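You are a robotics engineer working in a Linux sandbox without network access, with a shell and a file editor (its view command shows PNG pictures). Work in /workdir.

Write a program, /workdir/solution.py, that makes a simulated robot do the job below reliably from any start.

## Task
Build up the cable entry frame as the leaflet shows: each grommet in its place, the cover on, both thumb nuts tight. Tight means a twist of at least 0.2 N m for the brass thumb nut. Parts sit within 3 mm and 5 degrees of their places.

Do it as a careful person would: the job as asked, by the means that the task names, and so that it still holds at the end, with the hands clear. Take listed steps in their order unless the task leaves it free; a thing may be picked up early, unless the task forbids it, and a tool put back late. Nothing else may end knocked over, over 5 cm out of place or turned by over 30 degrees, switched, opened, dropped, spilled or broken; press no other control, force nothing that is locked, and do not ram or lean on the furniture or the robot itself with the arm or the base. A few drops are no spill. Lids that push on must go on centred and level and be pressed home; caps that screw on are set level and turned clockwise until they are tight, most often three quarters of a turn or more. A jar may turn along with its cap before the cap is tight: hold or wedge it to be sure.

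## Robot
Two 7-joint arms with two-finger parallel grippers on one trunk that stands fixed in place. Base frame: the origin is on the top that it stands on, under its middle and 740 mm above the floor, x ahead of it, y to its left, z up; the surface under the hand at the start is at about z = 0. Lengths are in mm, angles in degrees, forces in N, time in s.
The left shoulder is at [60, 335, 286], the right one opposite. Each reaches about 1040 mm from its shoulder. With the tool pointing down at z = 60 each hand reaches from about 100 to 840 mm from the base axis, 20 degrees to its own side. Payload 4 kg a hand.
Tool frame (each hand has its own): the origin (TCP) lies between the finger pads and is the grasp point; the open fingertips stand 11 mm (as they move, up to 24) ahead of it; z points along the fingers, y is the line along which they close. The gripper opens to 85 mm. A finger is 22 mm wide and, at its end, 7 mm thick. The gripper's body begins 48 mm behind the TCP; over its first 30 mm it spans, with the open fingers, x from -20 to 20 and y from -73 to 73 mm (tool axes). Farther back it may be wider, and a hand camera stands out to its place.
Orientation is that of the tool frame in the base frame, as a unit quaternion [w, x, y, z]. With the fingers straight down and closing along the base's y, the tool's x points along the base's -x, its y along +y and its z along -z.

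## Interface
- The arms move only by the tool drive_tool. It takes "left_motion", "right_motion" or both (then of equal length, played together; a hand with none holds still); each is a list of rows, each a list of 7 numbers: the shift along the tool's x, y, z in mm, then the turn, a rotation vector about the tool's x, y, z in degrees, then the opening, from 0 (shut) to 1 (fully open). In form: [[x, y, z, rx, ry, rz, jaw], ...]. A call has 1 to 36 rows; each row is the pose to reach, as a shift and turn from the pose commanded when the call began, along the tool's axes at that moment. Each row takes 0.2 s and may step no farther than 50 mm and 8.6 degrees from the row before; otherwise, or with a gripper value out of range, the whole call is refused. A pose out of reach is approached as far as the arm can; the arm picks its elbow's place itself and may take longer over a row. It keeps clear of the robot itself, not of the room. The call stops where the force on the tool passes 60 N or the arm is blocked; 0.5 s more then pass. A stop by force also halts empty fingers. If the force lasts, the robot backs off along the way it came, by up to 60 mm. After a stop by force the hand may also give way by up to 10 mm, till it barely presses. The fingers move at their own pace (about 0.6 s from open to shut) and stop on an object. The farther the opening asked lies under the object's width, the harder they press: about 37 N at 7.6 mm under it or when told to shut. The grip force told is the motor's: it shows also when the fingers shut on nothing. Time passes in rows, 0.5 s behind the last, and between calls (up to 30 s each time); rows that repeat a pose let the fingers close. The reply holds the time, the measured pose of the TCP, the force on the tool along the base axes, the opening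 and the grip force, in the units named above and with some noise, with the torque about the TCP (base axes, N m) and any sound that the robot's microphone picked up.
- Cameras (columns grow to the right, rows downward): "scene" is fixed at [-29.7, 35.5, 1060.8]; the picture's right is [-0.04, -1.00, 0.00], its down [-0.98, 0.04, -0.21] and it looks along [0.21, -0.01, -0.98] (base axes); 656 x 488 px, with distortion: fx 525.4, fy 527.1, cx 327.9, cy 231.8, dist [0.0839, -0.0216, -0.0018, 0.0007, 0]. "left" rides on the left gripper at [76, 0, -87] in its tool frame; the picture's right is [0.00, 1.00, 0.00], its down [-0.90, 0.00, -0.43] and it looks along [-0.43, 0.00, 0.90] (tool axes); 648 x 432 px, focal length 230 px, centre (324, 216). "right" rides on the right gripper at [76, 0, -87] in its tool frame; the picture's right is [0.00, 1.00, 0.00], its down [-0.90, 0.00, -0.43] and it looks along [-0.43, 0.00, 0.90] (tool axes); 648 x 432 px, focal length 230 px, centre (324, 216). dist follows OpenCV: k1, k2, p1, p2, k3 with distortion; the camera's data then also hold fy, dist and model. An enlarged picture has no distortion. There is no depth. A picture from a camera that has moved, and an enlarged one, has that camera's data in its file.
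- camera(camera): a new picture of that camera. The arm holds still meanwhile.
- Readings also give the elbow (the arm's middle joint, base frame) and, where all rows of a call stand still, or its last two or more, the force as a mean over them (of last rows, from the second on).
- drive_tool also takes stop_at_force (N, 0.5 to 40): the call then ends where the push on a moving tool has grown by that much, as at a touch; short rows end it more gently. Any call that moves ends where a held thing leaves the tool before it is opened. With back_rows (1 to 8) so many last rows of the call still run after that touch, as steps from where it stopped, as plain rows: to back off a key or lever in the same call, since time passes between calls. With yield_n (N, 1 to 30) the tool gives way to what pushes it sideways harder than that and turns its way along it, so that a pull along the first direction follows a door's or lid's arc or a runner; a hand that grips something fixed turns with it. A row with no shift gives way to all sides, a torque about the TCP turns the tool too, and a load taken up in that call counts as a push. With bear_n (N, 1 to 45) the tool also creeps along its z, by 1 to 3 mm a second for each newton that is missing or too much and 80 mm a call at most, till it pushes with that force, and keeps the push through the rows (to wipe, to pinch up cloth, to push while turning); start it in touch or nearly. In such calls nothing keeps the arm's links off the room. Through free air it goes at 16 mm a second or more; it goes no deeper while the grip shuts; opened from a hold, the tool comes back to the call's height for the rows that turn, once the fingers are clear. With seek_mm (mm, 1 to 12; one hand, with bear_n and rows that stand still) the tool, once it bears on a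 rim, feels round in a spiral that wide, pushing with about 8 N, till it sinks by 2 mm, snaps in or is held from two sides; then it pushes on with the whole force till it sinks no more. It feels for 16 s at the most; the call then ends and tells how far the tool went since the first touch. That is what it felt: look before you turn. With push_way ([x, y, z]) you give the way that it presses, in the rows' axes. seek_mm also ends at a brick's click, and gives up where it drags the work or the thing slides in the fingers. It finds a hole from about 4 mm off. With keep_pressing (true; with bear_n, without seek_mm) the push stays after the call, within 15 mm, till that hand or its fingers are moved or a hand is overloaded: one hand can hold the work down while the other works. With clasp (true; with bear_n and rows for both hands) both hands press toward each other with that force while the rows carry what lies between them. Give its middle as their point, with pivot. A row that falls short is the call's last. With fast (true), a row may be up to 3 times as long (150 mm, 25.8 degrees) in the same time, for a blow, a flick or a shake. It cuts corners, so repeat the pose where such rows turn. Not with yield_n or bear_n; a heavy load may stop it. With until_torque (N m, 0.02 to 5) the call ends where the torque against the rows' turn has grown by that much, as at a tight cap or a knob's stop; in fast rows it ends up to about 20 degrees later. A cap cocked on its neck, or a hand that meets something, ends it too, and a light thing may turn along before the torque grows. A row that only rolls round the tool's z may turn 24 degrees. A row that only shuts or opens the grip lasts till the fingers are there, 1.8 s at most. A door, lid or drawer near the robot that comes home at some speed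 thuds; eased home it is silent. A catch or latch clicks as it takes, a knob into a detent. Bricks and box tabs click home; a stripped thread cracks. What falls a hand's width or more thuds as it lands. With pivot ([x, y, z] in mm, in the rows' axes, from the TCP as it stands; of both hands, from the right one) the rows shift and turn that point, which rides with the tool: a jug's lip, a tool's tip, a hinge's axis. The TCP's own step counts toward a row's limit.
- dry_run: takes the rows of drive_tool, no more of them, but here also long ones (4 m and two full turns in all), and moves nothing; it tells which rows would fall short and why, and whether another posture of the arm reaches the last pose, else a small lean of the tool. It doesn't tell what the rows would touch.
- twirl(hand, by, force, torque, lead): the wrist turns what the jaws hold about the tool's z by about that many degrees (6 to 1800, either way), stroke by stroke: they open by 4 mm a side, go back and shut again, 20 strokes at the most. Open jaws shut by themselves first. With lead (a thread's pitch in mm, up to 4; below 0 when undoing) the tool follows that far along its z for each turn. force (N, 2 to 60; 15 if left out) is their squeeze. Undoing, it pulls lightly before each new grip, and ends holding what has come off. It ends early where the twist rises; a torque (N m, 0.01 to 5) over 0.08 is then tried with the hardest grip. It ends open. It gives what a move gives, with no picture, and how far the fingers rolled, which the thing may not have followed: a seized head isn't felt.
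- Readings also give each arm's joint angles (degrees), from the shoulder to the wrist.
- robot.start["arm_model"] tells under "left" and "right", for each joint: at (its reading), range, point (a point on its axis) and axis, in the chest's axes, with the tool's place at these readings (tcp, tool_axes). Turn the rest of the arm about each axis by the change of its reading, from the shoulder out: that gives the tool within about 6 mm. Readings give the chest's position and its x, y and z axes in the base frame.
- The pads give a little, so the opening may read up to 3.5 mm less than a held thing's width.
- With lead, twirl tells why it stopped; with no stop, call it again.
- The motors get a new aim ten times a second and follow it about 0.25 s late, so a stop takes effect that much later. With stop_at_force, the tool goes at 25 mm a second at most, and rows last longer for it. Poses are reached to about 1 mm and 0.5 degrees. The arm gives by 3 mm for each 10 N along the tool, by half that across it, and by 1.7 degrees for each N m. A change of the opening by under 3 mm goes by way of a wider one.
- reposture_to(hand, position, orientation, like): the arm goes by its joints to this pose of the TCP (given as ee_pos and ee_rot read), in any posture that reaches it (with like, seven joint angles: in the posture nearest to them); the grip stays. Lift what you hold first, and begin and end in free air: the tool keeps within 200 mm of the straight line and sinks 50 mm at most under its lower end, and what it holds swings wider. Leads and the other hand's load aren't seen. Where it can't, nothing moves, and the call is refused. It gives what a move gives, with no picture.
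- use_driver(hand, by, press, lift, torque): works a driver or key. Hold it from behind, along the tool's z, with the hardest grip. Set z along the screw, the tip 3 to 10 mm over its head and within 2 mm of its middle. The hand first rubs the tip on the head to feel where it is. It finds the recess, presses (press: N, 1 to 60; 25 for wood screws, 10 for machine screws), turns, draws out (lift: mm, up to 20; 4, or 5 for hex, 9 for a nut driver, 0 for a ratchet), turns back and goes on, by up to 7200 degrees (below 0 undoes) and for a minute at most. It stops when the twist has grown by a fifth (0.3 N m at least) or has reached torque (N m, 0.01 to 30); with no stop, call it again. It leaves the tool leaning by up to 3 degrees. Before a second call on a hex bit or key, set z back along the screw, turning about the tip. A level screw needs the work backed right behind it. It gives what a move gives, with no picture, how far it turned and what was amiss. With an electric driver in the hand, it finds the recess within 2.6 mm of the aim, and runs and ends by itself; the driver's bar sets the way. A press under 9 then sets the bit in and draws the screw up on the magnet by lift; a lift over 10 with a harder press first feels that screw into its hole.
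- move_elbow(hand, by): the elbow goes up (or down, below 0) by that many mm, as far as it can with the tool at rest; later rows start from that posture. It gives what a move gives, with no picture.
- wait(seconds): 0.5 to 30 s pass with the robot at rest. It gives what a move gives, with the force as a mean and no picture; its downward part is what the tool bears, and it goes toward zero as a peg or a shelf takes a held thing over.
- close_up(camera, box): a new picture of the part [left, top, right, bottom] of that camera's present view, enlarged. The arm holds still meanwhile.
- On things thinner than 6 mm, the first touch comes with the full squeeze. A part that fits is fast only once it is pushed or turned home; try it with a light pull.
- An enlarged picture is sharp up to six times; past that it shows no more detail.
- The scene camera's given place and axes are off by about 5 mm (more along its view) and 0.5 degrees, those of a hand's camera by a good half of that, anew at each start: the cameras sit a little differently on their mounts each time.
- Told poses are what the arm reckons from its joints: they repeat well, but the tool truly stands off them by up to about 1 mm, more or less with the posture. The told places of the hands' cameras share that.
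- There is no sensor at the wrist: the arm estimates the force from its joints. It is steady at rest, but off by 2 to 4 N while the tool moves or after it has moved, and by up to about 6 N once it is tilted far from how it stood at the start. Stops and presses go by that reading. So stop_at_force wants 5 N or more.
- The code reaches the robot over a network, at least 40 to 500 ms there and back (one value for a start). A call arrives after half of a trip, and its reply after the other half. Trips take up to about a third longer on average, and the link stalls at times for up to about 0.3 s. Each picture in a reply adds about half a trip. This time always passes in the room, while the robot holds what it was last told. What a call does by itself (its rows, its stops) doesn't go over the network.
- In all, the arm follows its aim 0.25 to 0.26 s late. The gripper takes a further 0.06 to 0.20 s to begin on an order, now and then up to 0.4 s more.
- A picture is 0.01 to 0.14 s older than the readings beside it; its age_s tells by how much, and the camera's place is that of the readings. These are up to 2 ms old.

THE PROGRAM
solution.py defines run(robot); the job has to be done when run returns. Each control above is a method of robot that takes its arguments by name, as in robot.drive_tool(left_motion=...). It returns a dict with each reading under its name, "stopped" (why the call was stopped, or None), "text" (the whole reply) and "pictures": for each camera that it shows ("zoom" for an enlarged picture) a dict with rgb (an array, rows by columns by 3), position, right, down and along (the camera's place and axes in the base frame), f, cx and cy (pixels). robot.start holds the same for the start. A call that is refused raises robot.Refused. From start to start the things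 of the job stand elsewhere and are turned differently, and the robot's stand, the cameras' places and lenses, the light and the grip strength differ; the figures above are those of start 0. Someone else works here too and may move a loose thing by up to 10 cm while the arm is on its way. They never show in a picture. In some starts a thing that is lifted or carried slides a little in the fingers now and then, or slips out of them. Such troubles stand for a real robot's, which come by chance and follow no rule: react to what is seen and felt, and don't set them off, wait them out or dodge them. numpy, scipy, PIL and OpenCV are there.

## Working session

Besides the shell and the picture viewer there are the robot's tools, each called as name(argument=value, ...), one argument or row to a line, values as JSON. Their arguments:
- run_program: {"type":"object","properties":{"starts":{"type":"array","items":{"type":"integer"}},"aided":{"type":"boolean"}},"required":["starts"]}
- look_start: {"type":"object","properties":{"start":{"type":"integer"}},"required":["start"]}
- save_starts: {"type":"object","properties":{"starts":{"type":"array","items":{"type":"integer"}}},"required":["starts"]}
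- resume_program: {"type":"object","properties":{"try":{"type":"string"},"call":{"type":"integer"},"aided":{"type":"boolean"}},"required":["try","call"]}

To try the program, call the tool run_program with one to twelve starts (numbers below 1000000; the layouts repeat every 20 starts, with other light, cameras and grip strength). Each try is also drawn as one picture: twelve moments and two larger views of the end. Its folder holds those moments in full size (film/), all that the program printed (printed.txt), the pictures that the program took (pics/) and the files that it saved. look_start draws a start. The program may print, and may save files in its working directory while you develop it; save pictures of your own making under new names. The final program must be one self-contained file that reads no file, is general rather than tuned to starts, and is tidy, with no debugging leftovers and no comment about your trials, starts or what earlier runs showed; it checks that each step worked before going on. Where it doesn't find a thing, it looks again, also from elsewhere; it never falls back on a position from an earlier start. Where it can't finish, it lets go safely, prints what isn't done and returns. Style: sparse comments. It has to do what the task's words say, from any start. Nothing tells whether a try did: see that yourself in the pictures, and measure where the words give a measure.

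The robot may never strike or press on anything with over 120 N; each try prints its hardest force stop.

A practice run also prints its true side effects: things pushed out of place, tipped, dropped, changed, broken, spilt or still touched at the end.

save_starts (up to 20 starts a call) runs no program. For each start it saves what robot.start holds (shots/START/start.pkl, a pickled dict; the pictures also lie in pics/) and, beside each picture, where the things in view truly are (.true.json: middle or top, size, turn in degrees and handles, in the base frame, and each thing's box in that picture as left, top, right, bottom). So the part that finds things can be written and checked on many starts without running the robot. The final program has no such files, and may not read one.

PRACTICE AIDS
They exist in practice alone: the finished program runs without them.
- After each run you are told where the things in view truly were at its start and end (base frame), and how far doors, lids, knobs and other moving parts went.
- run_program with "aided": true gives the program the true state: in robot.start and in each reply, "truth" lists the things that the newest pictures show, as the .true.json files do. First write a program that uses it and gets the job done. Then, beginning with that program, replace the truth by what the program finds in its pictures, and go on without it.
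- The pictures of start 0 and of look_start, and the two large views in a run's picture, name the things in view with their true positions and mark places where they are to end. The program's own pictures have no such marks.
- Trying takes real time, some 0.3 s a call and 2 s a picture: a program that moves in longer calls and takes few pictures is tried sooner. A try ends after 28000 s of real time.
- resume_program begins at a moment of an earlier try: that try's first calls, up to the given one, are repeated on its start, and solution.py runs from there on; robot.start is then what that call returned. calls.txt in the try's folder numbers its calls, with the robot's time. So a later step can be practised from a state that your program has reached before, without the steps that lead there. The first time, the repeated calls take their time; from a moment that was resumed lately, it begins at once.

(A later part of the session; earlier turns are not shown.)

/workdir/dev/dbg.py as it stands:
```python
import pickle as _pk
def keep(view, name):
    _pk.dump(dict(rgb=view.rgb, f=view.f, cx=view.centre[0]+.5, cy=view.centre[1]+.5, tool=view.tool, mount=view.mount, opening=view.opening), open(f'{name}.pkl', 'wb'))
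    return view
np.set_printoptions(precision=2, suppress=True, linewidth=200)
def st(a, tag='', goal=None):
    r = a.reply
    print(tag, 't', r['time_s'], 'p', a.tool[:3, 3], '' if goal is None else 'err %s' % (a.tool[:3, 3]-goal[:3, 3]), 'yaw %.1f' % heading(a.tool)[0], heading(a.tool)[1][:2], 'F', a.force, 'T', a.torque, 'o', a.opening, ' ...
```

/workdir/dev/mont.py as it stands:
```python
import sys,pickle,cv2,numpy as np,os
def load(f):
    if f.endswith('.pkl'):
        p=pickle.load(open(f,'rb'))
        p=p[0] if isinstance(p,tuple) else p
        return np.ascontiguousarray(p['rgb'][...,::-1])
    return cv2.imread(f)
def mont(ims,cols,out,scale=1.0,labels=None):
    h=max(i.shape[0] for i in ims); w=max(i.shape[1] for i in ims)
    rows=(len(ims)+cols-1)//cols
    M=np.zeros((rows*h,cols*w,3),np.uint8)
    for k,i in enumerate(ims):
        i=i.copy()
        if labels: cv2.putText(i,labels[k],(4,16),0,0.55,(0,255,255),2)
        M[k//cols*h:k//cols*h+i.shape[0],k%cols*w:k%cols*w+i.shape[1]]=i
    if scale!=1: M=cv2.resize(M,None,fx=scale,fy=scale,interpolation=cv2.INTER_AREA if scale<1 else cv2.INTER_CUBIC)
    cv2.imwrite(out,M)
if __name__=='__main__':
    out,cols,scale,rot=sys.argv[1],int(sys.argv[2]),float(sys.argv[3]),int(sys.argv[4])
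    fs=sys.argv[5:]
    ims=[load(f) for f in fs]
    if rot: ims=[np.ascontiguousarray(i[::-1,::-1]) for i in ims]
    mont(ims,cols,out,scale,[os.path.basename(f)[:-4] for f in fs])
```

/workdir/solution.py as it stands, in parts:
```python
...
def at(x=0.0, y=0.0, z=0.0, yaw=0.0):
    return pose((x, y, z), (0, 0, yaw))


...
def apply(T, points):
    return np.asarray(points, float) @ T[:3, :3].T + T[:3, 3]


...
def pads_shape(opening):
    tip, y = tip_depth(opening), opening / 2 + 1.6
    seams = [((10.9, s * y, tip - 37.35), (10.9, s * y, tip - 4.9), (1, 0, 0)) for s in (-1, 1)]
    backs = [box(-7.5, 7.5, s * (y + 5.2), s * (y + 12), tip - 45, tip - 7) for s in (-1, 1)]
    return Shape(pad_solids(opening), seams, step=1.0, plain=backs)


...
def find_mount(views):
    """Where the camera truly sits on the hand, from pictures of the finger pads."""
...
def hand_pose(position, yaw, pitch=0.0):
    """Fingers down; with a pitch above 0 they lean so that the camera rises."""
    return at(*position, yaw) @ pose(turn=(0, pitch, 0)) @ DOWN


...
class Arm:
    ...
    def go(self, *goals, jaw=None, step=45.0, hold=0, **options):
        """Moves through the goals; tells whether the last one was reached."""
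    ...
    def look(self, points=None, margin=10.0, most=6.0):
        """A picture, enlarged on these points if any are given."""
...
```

run_program(
  starts=[0],
)

```text
start 0: the program ran to its end; ended at 242 s after 61 calls; force stops 0; side effects: none; picture: runs/008_start0/film.png
truly, at the start (base frame, mm): grey grommet middle [416.0, -6.0, 12.0], turned -115.0 degrees; blue grommet middle [438.0, 371.0, 12.0], turned -111.0 degrees; black grommet middle [400.0, 114.0, 12.0], turned -34.0 degrees; grey grommet middle [159.0, 37.0, 12.0], turned 43.0 degrees; red grommet middle [230.0, 71.0, 12.0], turned 86.0 degrees; green grommet middle [205.0, 213.0, 12.0], turned -19.0 degrees; red grommet middle [167.0, 98.0, 12.0], turned 165.0 degrees; grey grommet middle [386.0, 454.0, 12.0], turned 87.0 degrees; blue grommet middle [218.0, 124.0, 12.0], turned 89.0 degrees; black grommet middle [141.0, -108.0, 12.0], turned 157.0 degrees; frame cover middle [570.0, 321.0, 7.0], turned 163.0 degrees; brass thumb nut middle [403.0, 47.0, 8.0], turned 91.0 degrees; brass thumb nut middle [261.0, -142.0, 12.0], turned -108.0 degrees; leaflet middle [556.0, 36.0, 133.0], turned -89.0 degrees; white parts tray middle [318.0, -189.0, 6.0], turned -90.0 degrees; white parts tray middle [310.0, 325.0, 6.0], turned -90.0 degrees
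truly, at the end (base frame, mm): grey grommet middle [416.0, -6.0, 12.0], turned -115.0 degrees; blue grommet middle [438.0, 371.0, 12.0], turned -111.0 degrees; black grommet middle [400.0, 114.0, 12.0], turned -34.0 degrees; grey grommet middle [159.0, 37.0, 12.0], turned 43.0 degrees; red grommet middle [230.0, 71.0, 12.0], turned 86.0 degrees; green grommet middle [205.0, 213.0, 12.0], turned -19.0 degrees; red grommet middle [167.0, 98.0, 12.0], turned 165.0 degrees; grey grommet middle [386.0, 454.0, 12.0], turned 87.0 degrees; blue grommet middle [218.0, 124.0, 12.0], turned 89.0 degrees; black grommet middle [141.0, -108.0, 12.0], turned 157.0 degrees; frame cover middle [311.0, 90.0, 85.0], turned 90.0 degrees; brass thumb nut middle [310.0, 165.0, 99.0], turned 104.0 degrees; brass thumb nut middle [261.0, -142.0, 12.0], turned -108.0 degrees; white parts tray middle [310.0, 325.0, 6.0], turned -90.0 degrees; leaflet middle [556.0, 36.0, 133.0], turned -89.0 degrees; white parts tray middle [318.0, -189.0, 6.0], turned -90.0 degrees
.05 0.19 0.19] o 19.9 g 30.6 q7 33.4  
open t 48.1 p [310.7  88.8 105.9]  yaw 90.2 [-0.08  0.24] F [1.2 0.2 0.4] T [-0.06  0.11  0.08] o 30.1 g 0.1 q7 33.5  
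away t 49.5 p [309.2  90.2 181.5]  yaw 90.1 [0.4  0.08] F [ 0.4 -0.2  1.7] T [-0.02  0.07 -0.15] o 30.1 g 0.0 q7 38.7  
hover t 52.4 p [402.9  46.2  73.9]  yaw 90.2 [-0.08  0.08] F [ 0.4 -0.8  2.1] T [ 0.07 -0.05  0.07] o 38.8 g 0.1 q7 36.9  
part [402.66  46.89   7.32] 4.298660270891683e-05 0.9587458319752168
down t 57.3 p [402.5  47.   28.1] err [-0.16  0.11 -0.22] yaw 90.2 [0.   0.16] F [ 0.8 -0.4  0.2] T [0.03 0.11 0.1 ] o 38.8 g 0.1 q7 35.2  
shut t 59.2 p [402.5  46.8  28.3]  yaw 90.1 [-0.08 -0.24] F [-0.1 -0.7  1.6] T [-0.03 -0.03  0.05] o 25.9 g 32.9 q7 34.9  
nut_up held [-0.5   0.02 21.01] was [ 0.   -0.13 20.98] [-0.01  0.49  0.  ] 0.9824204179381325
above t 63.9 p [309.5 164.4 157.7]  yaw 90.1 [-0.08 -1.05] F [ 1.  -0.8  2. ] T [0.14 0.18 0.01] o 25.5 g 31.9 q7 46.9  
nut_above held [-0.7   0.02 21.46] was [-0.5   0.02 21.01] [-0.04  0.17  0.  ] 0.9716634532223055
frame [310.18  89.87  -0.02] -90.00935894307793 0.7634904253840887
aligned t 69.5 p [310.1 163.7 130.5] err [-0.12 -0.46 -0.25] yaw 89.8 [ 0.   -0.32] F [ 0.5 -1.   0. ] T [0.1  0.16 0.03] o 25.5 g 31.6 q7 45.5  
z 0.0 t 70.9 p [310.2 164.7 127.3] err [-0.02  0.54 -0.45] yaw 89.8 [ 0.   -0.32] F [ 0.4 -1.4  1.5] T [ 0.03  0.04 -0.14] o 25.5 g 31.0 q7 45.4  
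z -2.0 t 72.2 p [310.3 164.5 126.2] err [ 0.08  0.34 -1.55] yaw 89.8 [ 0. -0.] F [0.8 1.9 2.8] T [0.08 0.09 0.04] o 25.2 g 31.5 q7 45.8  
z -4.0 t 73.4 p [310.3 164.6 126.2] err [ 0.08  0.44 -1.55] yaw 89.8 [ 0. -0.] F [-0.7  1.4  7.1] T [0.06 0.08 0.07] o 25.2 g 31.1 q7 45.9  
z -6.0 t 74.6 p [310.3 164.4 126.1] err [ 0.08  0.24 -1.65] yaw 90.2 [-0.08 -0.08] F [-2.1  3.9 14.6] T [ 0.25  0.11 -0.05] o 25.2 g 31.7 q7 45.2  
twirl t 124.1 p [310.4 164.3 124.3] err [ 0.18  0.14 -3.45] yaw -89.8 [-0.16  0.  ] F [ 0.7 -0.7  0. ] T [ 0.12  0.04 -0.04] o 38.5 g 0.1 q7 170.9  
{'stopped': None, 'time_s': 124.1, 'fingers rolled': 720.0, 'strokes': 5}
twirl t 182.6 p [310.1 164.6 121.6] err [-0.12  0.44 -6.15] yaw -90.2 [ 0.16 -0.16] F [1.  0.2 2. ] T [-0.06  0.19  0.17] o 38.5 g 0.0 q7 170.8  
{'stopped': None, 'time_s': 182.6, 'fingers rolled': 720.0, 'strokes': 5}
twirl t 241.5 p [310.1 164.1 119.5] err [-0.12 -0.06 -8.25] yaw -90.6 [ 0.16 -0.32] F [ 0.9 -0.8  1.1] T [ 0.26  0.16 -0.05] o 38.5 g 0.1 q7 170.8  
{'stopped': None, 'time_s': 241.5, 'fingers rolled': 720.0, 'strokes': 5}
```

```bash
cd /workdir; cut -c1-200 runs/008_start0/printed.txt | head -16; cat runs/008_start0/calls.txt | tail -12; python3 dev/mont.py tmp/a.png 3 0.85 1 runs/008_start0/{cover_above,cover_near,cover_in,nut_above,nut_near,nut_on,twirl0,twirl1,twirl2}.pkl
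```

```text
mount 0.8882837676749146 [[0.0037619321943397144, -0.9021579501745225, -0.43138947692667434, 72.32327448235186], [0.9999922393166611, 0.0038986618160126146, 0.000567223495020915, -1.8244554347574355],
hover t 18.0 p [569.  322.1  72.9]  yaw 162.9 [0.11 0.02] F [ 1.2 -1.   1.8] T [0.11 0.23 0.12] o 33.6 g 0.2 q7 17.8  
part [569.96 321.21   6.65] 163.0928536967921 0.951018080569411
down t 25.0 p [570.3 321.3  27.5] err [ 0.34  0.09 -0.15] yaw 162.9 [0.1  0.13] F [1.2 0.4 0.6] T [-0.14  0.2   0.03] o 33.6 g 0.2 q7 19.0  
shut t 27.0 p [570.4 321.4  27.5]  yaw 162.9 [0.1  0.13] F [0.6 0.5 0.8] T [-0.19  0.18  0.03] o 19.9 g 30.3 q7 19.0  
cover_up held [-0.55  0.04 20.6 ] was [-0.41  0.27 20.85] [ 0.13 -0.04  0.14] 0.9807917680639722
above t 36.3 p [310.1  89.5 145.2]  yaw 89.9 [0.32 0.  ] F [ 0.5 -0.1  1.4] T [-0.02  0.13  0.15] o 19.9 g 29.7 q7 36.7  
cover_above held [-0.5   0.01 20.39] was [-0.55  0.04 20.6 ] [ 0.05 -0.17  0.04] 0.8349537515870332
frame [310.  90.   0.] -89.99999999999999 0.0
aligned t 40.6 p [309.8  89.5 128.1] err [-0.3  -0.07 -0.29] yaw 89.9 [0.32 0.49] F [0.3 0.8 1.3] T [-0.09  0.11  0.09] o 19.9 g 29.7 q7 36.0  
z 17.0 t 42.1 p [310.   89.1 122. ] err [-0.1  -0.47 16.61] yaw 89.8 [0.32 0.  ] F [ 1.4 -0.4  1.4] T [-0.03  0.38  0.13] o 19.9 g 30.7 q7 35.0  
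z 10.0 t 43.4 p [309.6  90.1 115. ] err [-0.5   0.53  9.61] yaw 89.8 [0.32 0.  ] F [ 1.5 -1.3 -0.4] T [ 0.17  0.18 -0.06] o 19.9 g 30.9 q7 34.6  
z 3.0 t 44.7 p [310.4  89.6 108.3] err [0.3  0.03 2.91] yaw 89.8 [0.32 0.  ] F [ 0.1 -0.4 -0.1] T [ 0.14  0.04 -0.08] o 19.9 g 30.4 q7 34.1  
z -3.0 t 46.0 p [310.6  89.  105.9] err [ 0.5  -0.57  0.51] yaw 90.2 [-0.08  0.24] F [0.5 1.7 8.4] T [0.05 0.19 0.19] o 19.9 g 30.6 q7 33.4  
open t 48.1 p [310.7  88.8 105.9]  yaw 90.2 [-0.08  0.24] F [1.2 0.2 0.4] T [-0.06  0.11  0.08] o 30.1 g 0.1 q7 33.5  
away t 49.5 p [309.2  90.2 181.5]  yaw 90.1 [0.4  0.08] F [ 0.4 -0.2  1.7] T [-0.02  0.07 -0.15] o 30.1 g 0.0 q7 38.7  
50 69.6 s close_up
51 70.9 s drive_tool
52 72.2 s drive_tool
53 73.4 s drive_tool
54 74.6 s drive_tool
55 74.8 s close_up
56 124.1 s twirl
57 124.2 s close_up
58 182.6 s twirl
59 182.7 s close_up
60 241.5 s twirl
61 241.6 s close_up
```

View /workdir/tmp/a.png

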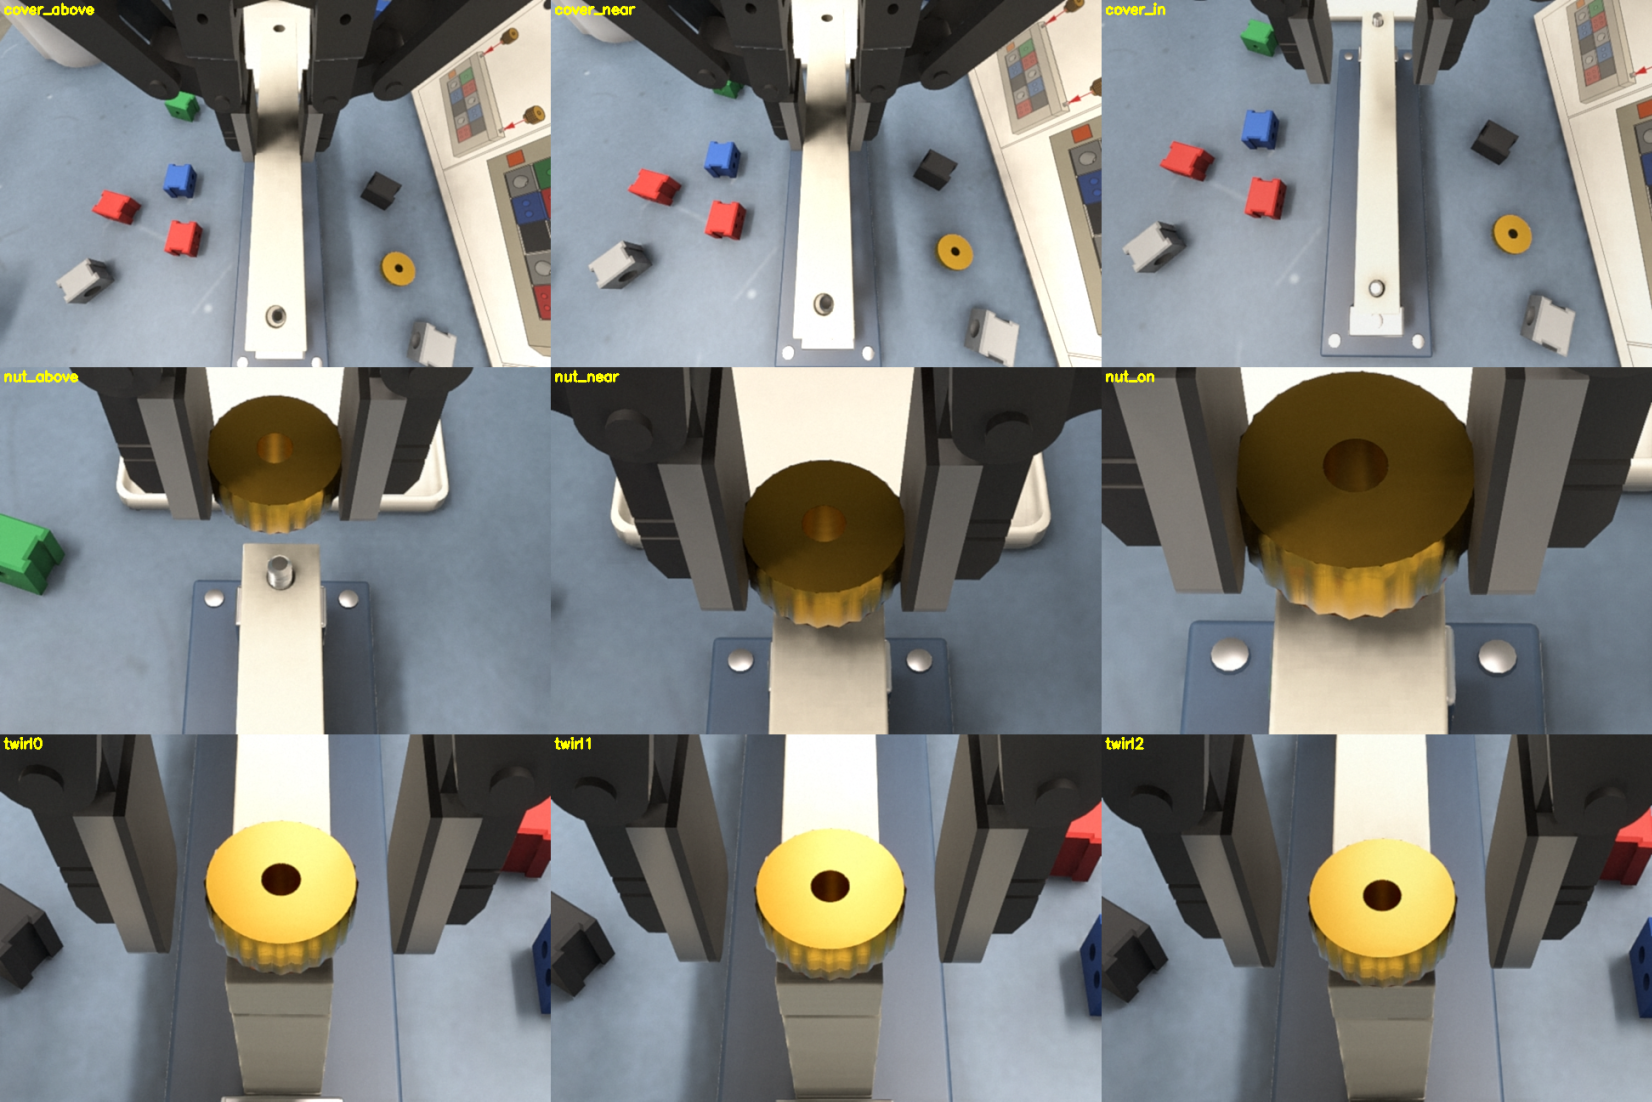

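```bash
cd /workdir && python3 -c "
import pickle
s=pickle.load(open('shots/0/start.pkl','rb'))
print(s['arm_model']['left']); print(s['arm_model']['right']); print(s.keys())"
cat > dev/exp2.py <<'E'
import numpy as np
def run(robot):
    print(list(robot.start))
    def show(tag, r):
        print(tag, r['time_s'], r['left_ee_pos'], r['left_force'], r['left_torque'], r['left_opening'], r['left_grasp_force'], r['left_joint angles'][6], r['stopped'], {k: r[k] for k in r if not k.startswith(('left_', 'right_', 'chest', 'text', 'pictures', 'truth', 'time', 'stopped'))})
        return r
    def roll(by, jaw, dz=0, step=23, pre=0, post=0, **o):
        n = int(np.ceil(abs(by)/step))
        rows = [[0,0,0,0,0,0,jaw/85]]*pre + [[0,0,dz*k/n,0,0,by*k/n,jaw/85] for k in range(1, n+1)]
        return robot.drive_tool(left_motion=rows+rows[-1:]*post, **o)
    r = show('ease', robot.drive_tool(left_motion=[[0,0,-2.5,0,0,0,16/85]]*2))
    r = show('back', roll(-200, 16))
    r = show('fwd', roll(300, 16, 300/360))
    for k in range(4):
        show('open', roll(-300, 34, pre=3))
        show('fwd', roll(300, 21, 300/360, pre=4, until_torque=0.25))
    show('open', roll(-150, 34, pre=3))
    for k in range(3):
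        r = show('twirl', robot.twirl(hand='left', by=900, force=15, torque=0.35, lead=1.0))
        if r['stopped']: break
    print(r['text'][-400:])
    r = show('twirl', robot.twirl(hand='left', by=90, force=15, torque=0.35, lead=1.0))
    r = show('twirl', robot.twirl(hand='left', by=90, force=15, torque=0.6, lead=1.0))
    r = show('twirl', robot.twirl(hand='left', by=90, force=15, torque=1.5, lead=1.0))
E
cp dev/exp2.py solution.py
```

```text
{'at': [2.63, 18.85, -32.52, 87.28, 10.27, 76.82, 143.95], 'range': [[-175.0, 175.0], [-126.0, 126.0], [-175.0, 175.0], [2.0, 145.0], [-175.0, 175.0], [-117.0, 117.0], [-175.0, 175.0]], 'point': [[60.0, 330.0, -128.3], [60.2, 335.4, 0.0], [128.4, 338.6, 199.1], [192.8, 330.3, 399.3], [353.4, 205.5, 353.1], [436.6, 144.6, 329.1], [436.6, 144.3, 161.6]], 'axis': [[0.0, 0.0, -1.0], [0.0459, 0.9989, 0.0], [0.3227, -0.0148, 0.9464], [0.5469, 0.819, -0.1736], [0.787, -0.5737, -0.2271], [0.5891, 0.8081, 0.0], [0.0007, -0.0005, -1.0]], 'slides': [False, False, False, False, False, False, False], 'tcp': [436.7, 144.3, 19.6], 'tool_axes': [[-1.0, 0.0007, -0.0007], [0.0007, 1.0, -0.0005], [0.0007, -0.0005, -1.0]]}
{'at': [-3.63, 19.49, -41.12, 85.84, 12.93, 79.48, 141.81], 'range': [[-175.0, 175.0], [-126.0, 126.0], [-175.0, 175.0], [2.0, 145.0], [-175.0, 175.0], [-117.0, 117.0], [-175.0, 175.0]], 'point': [[60.0, -330.0, -128.3], [59.7, -335.4, 0.0], [129.3, -346.2, 198.4], [195.7, -345.6, 398.1], [353.1, -213.8, 361.5], [434.8, -149.2, 342.2], [434.8, -149.1, 174.7]], 'axis': [[0.0, 0.0, 1.0], [0.0633, 0.998, 0.0], [-0.3329, 0.0211, -0.9427], [-0.571, 0.7911, 0.2194], [-0.7725, -0.6082, 0.1823], [-0.6187, 0.7856, -0.0006], [-0.0006, 0.0004, 1.0]], 'slides': [False, False, False, False, False, False, False], 'tcp': [434.9, -149.2, 32.7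], 'tool_axes': [[-1.0, -0.0006, -0.0006], [-0.0006, 1.0, -0.0004], [0.0006, -0.0004, -1.0]]}
dict_keys(['stopped', 'text', 'time_s', 'left_ee_pos', 'left_ee_rot', 'left_force', 'left_torque', 'left_opening', 'left_grasp_force', 'left_joint angles', 'left_elbow', 'right_ee_pos', 'right_ee_rot', 'right_force', 'right_torque', 'right_opening', 'right_grasp_force', 'right_joint angles', 'right_elbow', 'chest position', 'chest axes', 'pictures', 'arm_model'])
```

resume_program(
  try="008_start0",
  call=54,
)

```text
start 0: the program ran to its end; ended at 223 s after 16 calls; force stops 0; side effects: none; picture: runs/009_start0/film.png
truly, at the start (base frame, mm): grey grommet middle [416.0, -6.0, 12.0], turned -115.0 degrees; blue grommet middle [438.0, 371.0, 12.0], turned -111.0 degrees; black grommet middle [400.0, 114.0, 12.0], turned -34.0 degrees; grey grommet middle [159.0, 37.0, 12.0], turned 43.0 degrees; red grommet middle [230.0, 71.0, 12.0], turned 86.0 degrees; green grommet middle [205.0, 213.0, 12.0], turned -19.0 degrees; red grommet middle [167.0, 98.0, 12.0], turned 165.0 degrees; grey grommet middle [386.0, 454.0, 12.0], turned 87.0 degrees; blue grommet middle [218.0, 124.0, 12.0], turned 89.0 degrees; black grommet middle [141.0, -108.0, 12.0], turned 157.0 degrees; frame cover middle [570.0, 321.0, 7.0], turned 163.0 degrees; brass thumb nut middle [403.0, 47.0, 8.0], turned 91.0 degrees; brass thumb nut middle [261.0, -142.0, 12.0], turned -108.0 degrees; leaflet middle [556.0, 36.0, 133.0], turned -89.0 degrees; white parts tray middle [318.0, -189.0, 6.0], turned -90.0 degrees; white parts tray middle [310.0, 325.0, 6.0], turned -90.0 degrees
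truly, at the end (base frame, mm): grey grommet middle [416.0, -6.0, 12.0], turned -115.0 degrees; blue grommet middle [438.0, 371.0, 12.0], turned -111.0 degrees; black grommet middle [400.0, 114.0, 12.0], turned -34.0 degrees; grey grommet middle [159.0, 37.0, 12.0], turned 43.0 degrees; red grommet middle [230.0, 71.0, 12.0], turned 86.0 degrees; green grommet middle [205.0, 213.0, 12.0], turned -19.0 degrees; red grommet middle [167.0, 98.0, 12.0], turned 165.0 degrees; grey grommet middle [386.0, 454.0, 12.0], turned 87.0 degrees; blue grommet middle [218.0, 124.0, 12.0], turned 89.0 degrees; black grommet middle [141.0, -108.0, 12.0], turned 157.0 degrees; frame cover middle [311.0, 90.0, 85.0], turned 90.0 degrees; brass thumb nut middle [310.0, 165.0, 99.0], turned 76.0 degrees; brass thumb nut middle [261.0, -142.0, 12.0], turned -108.0 degrees; white parts tray middle [310.0, 325.0, 6.0], turned -90.0 degrees; leaflet middle [556.0, 36.0, 133.0], turned -89.0 degrees; white parts tray middle [318.0, -189.0, 6.0], turned -90.0 degrees
.6 None {"left joints allow a turn about the tool's z of": [110.0, -360.0]}
open 89.4 [310.6, 163.9, 122.3] [-0.2, -0.6, 1.3] [0.05, -0.04, 0.0] 34.3 0.1 -85.3 None {"left joints allow a turn about the tool's z of": [360.0, -120.0]}
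fwd 94.9 [310.6, 164.4, 121.5] [-2.6, 2.8, 0.9] [0.14, -0.03, -0.1] 25.2 16.7 92.6 None {"left joints allow a turn about the tool's z of": [110.0, -360.0]}
open 100.7 [310.2, 163.5, 121.5] [0.6, -0.2, 1.6] [-0.05, 0.13, 0.01] 34.3 0.0 -87.1 None {"left joints allow a turn about the tool's z of": [360.0, -120.0]}
fwd 106.3 [310.7, 164.4, 120.8] [-1.7, 2.5, 1.1] [0.08, 0.06, -0.03] 25.2 14.3 96.3 None {"left joints allow a turn about the tool's z of": [110.0, -360.0]}
open 111.5 [310.3, 163.3, 120.9] [1.1, 0.0, 0.6] [0.04, 0.1, 0.02] 34.3 0.0 -81.7 None {"left joints allow a turn about the tool's z of": [360.0, -120.0]}
fwd 117.1 [310.9, 164.4, 119.6] [-2.0, 2.8, 0.4] [-0.04, 0.12, 0.05] 25.2 14.1 100.1 None {"left joints allow a turn about the tool's z of": [110.0, -360.0]}
open 122.5 [310.1, 162.8, 120.4] [1.4, -0.2, 1.4] [0.02, 0.15, -0.08] 34.3 0.1 -83.9 None {"left joints allow a turn about the tool's z of": [360.0, -120.0]}
fwd 128.0 [311.0, 164.4, 119.3] [-1.5, 2.8, 1.3] [0.04, 0.09, -0.05] 25.2 15.0 100.2 None {"left joints allow a turn about the tool's z of": [110.0, -360.0]}
open 131.5 [310.2, 163.9, 119.1] [0.8, 0.0, 1.5] [0.0, 0.15, -0.01] 34.3 0.1 28.5 None {"left joints allow a turn about the tool's z of": [260.0, -270.0]}
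twirl 189.4 [310.4, 164.9, 116.8] [0.4, 0.5, 1.1] [-0.05, 0.01, -0.07] 38.1 0.0 51.4 the twist at the wrist rose to the torque asked for {'fingers rolled': 665.0, 'strokes': 6}
t_mean force: [1.33, -0.39, 1.01]
right_torque: [0.22, 0.22, 0.0]
right_opening: 85.0
right_grasp_force: 0.2
right_joint angles: [-44.1, -0.1, -5.7, 102.5, 0.0, 77.4, 128.6]
right_elbow: [54.8, -333.0, 707.0]
chest position: [0.2, 0.1, 285.9]
chest axes: [[1.0, 0.0, 0.0], [0.0, 1.0, 0.0], [0.0, 0.0, 1.0]]
fingers rolled: 665.0
strokes: 6
stopped: the twist at the wrist rose to the torque asked for
twirl 200.9 [310.3, 164.8, 116.5] [1.4, 0.4, 1.4] [0.01, 0.24, -0.04] 38.1 0.1 53.3 the twist at the wrist rose to the torque asked for {'fingers rolled': 2.0, 'strokes': 2}
twirl 209.2 [311.1, 164.0, 116.9] [0.3, 0.2, 1.8] [-0.04, 0.07, -0.09] 38.1 0.1 124.6 None {'fingers rolled': 90.0, 'strokes': 2}
twirl 223.0 [310.3, 164.4, 116.8] [1.4, -0.4, 1.5] [-0.03, 0.27, 0.08] 38.1 0.0 148.1 None {'fingers rolled': 90.0, 'strokes': 2}
```

```bash
cd /workdir; cut -c1-200 runs/009_start0/printed.txt | head -8; cat runs/009_start0/calls.txt | tail -18; ls runs/009_start0
```

```text
['stopped', 'text', 'time_s', 'left_ee_pos', 'left_ee_rot', 'left_force', 'left_mean force', 'left_torque', 'left_opening', 'left_grasp_force', 'left_joint angles', 'left_elbow', 'right_ee_pos', 'righ
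ease 75.7 [310.4, 164.4, 126.1] [-1.3, 3.2, 9.4] [0.29, -0.04, 0.04] 25.2 31.3 45.0 None {"left joints allow a turn about the tool's z of": [210.0, -320.0]}
back 79.0 [310.4, 164.3, 122.9] [-0.1, 0.6, 1.1] [0.0, -0.05, -0.02] 25.5 32.0 -84.3 None {"left joints allow a turn about the tool's z of": [360.0, -120.0]}
fwd 83.5 [310.5, 164.5, 121.9] [-2.1, 2.3, -2.6] [0.05, 0.01, -0.05] 25.5 30.9 97.6 None {"left joints allow a turn about the tool's z of": [110.0, -360.0]}
open 89.4 [310.6, 163.9, 122.3] [-0.2, -0.6, 1.3] [0.05, -0.04, 0.0] 34.3 0.1 -85.3 None {"left joints allow a turn about the tool's z of": [360.0, -120.0]}
fwd 94.9 [310.6, 164.4, 121.5] [-2.6, 2.8, 0.9] [0.14, -0.03, -0.1] 25.2 16.7 92.6 None {"left joints allow a turn about the tool's z of": [110.0, -360.0]}
open 100.7 [310.2, 163.5, 121.5] [0.6, -0.2, 1.6] [-0.05, 0.13, 0.01] 34.3 0.0 -87.1 None {"left joints allow a turn about the tool's z of": [360.0, -120.0]}
fwd 106.3 [310.7, 164.4, 120.8] [-1.7, 2.5, 1.1] [0.08, 0.06, -0.03] 25.2 14.3 96.3 None {"left joints allow a turn about the tool's z of": [110.0, -360.0]}
53 73.4 s drive_tool
54 74.6 s drive_tool
55 75.7 s drive_tool
56 79.0 s drive_tool
57 83.5 s drive_tool
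58 89.4 s drive_tool
59 94.9 s drive_tool
60 100.7 s drive_tool
61 106.3 s drive_tool
62 111.5 s drive_tool
63 117.1 s drive_tool
64 122.5 s drive_tool
65 128.0 s drive_tool
66 131.5 s drive_tool
67 189.4 s twirl
68 200.9 s twirl
69 209.2 s twirl
70 223.0 s twirl
calls.txt
film
film.png
printed.txt
solution.py
```

```bash
cd /workdir && cat > dev/exp.py <<'E'
def corners(shape, T):
    return apply(T, shape.corners)
def run(robot):
    arms = Arm(robot, 'left'), Arm(robot, 'right')
    leaf = [t for t in robot.start['truth']['things'] if t['name'] == 'leaflet'][0] if isinstance(robot.start['truth'], dict) else [t for t in robot.start['truth'] if t['name'] == 'leaflet'][0]
    L = at(*leaf['centre'][:2], 0, leaf['yaw'])
    def strip(a, y, name):
        keep(a.look(), name+'_all')
        for k, (x0, x1) in enumerate(((0, 330), (310, 640))):
            keep(a.look(np.array([(x, a.side*(y+d), 0) for x in (x0, x1) for d in (-170, 170)]), 0), f'{name}_{k}')
        if abs(a.side*y - leaf['centre'][1] - 30) < 190:
            keep(a.look(apply(L, [(x, d, z) for x in (-110, 55) for d, z in ((-97, 0), (-30, 125))]), 5), name+'_leaf')
    for a in arms:
        ok = a.go(hand_pose((300, a.side*450, 330), a.side*90), hold=1)
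        if not ok: st(a, 'outer')
    for a in arms:
        vs = []
        for j in (34, 85):
            a.go(jaw=j, hold=3)
            vs.append(keep(a.look(corners(pads_shape(a.opening), a.tool), 3), f'{a.name}_pads{j}'))
        a.mount, s = find_mount(vs[::-1]); print('mount %.2f' % s, a.mount[:3, 3])
        strip(a, 450, a.name+'_out')
        ok = a.go(hand_pose((300, a.side*150, 330), a.side*90), hold=1)
        if not ok: st(a, 'inner')
        strip(a, 150, a.name+'_in')
        if a.side > 0: a.go(hand_pose((300, a.side*450, 330), a.side*90))
E
cat src/*.py dev/dbg.py dev/exp.py > solution.py
```

```text
(no output)
```

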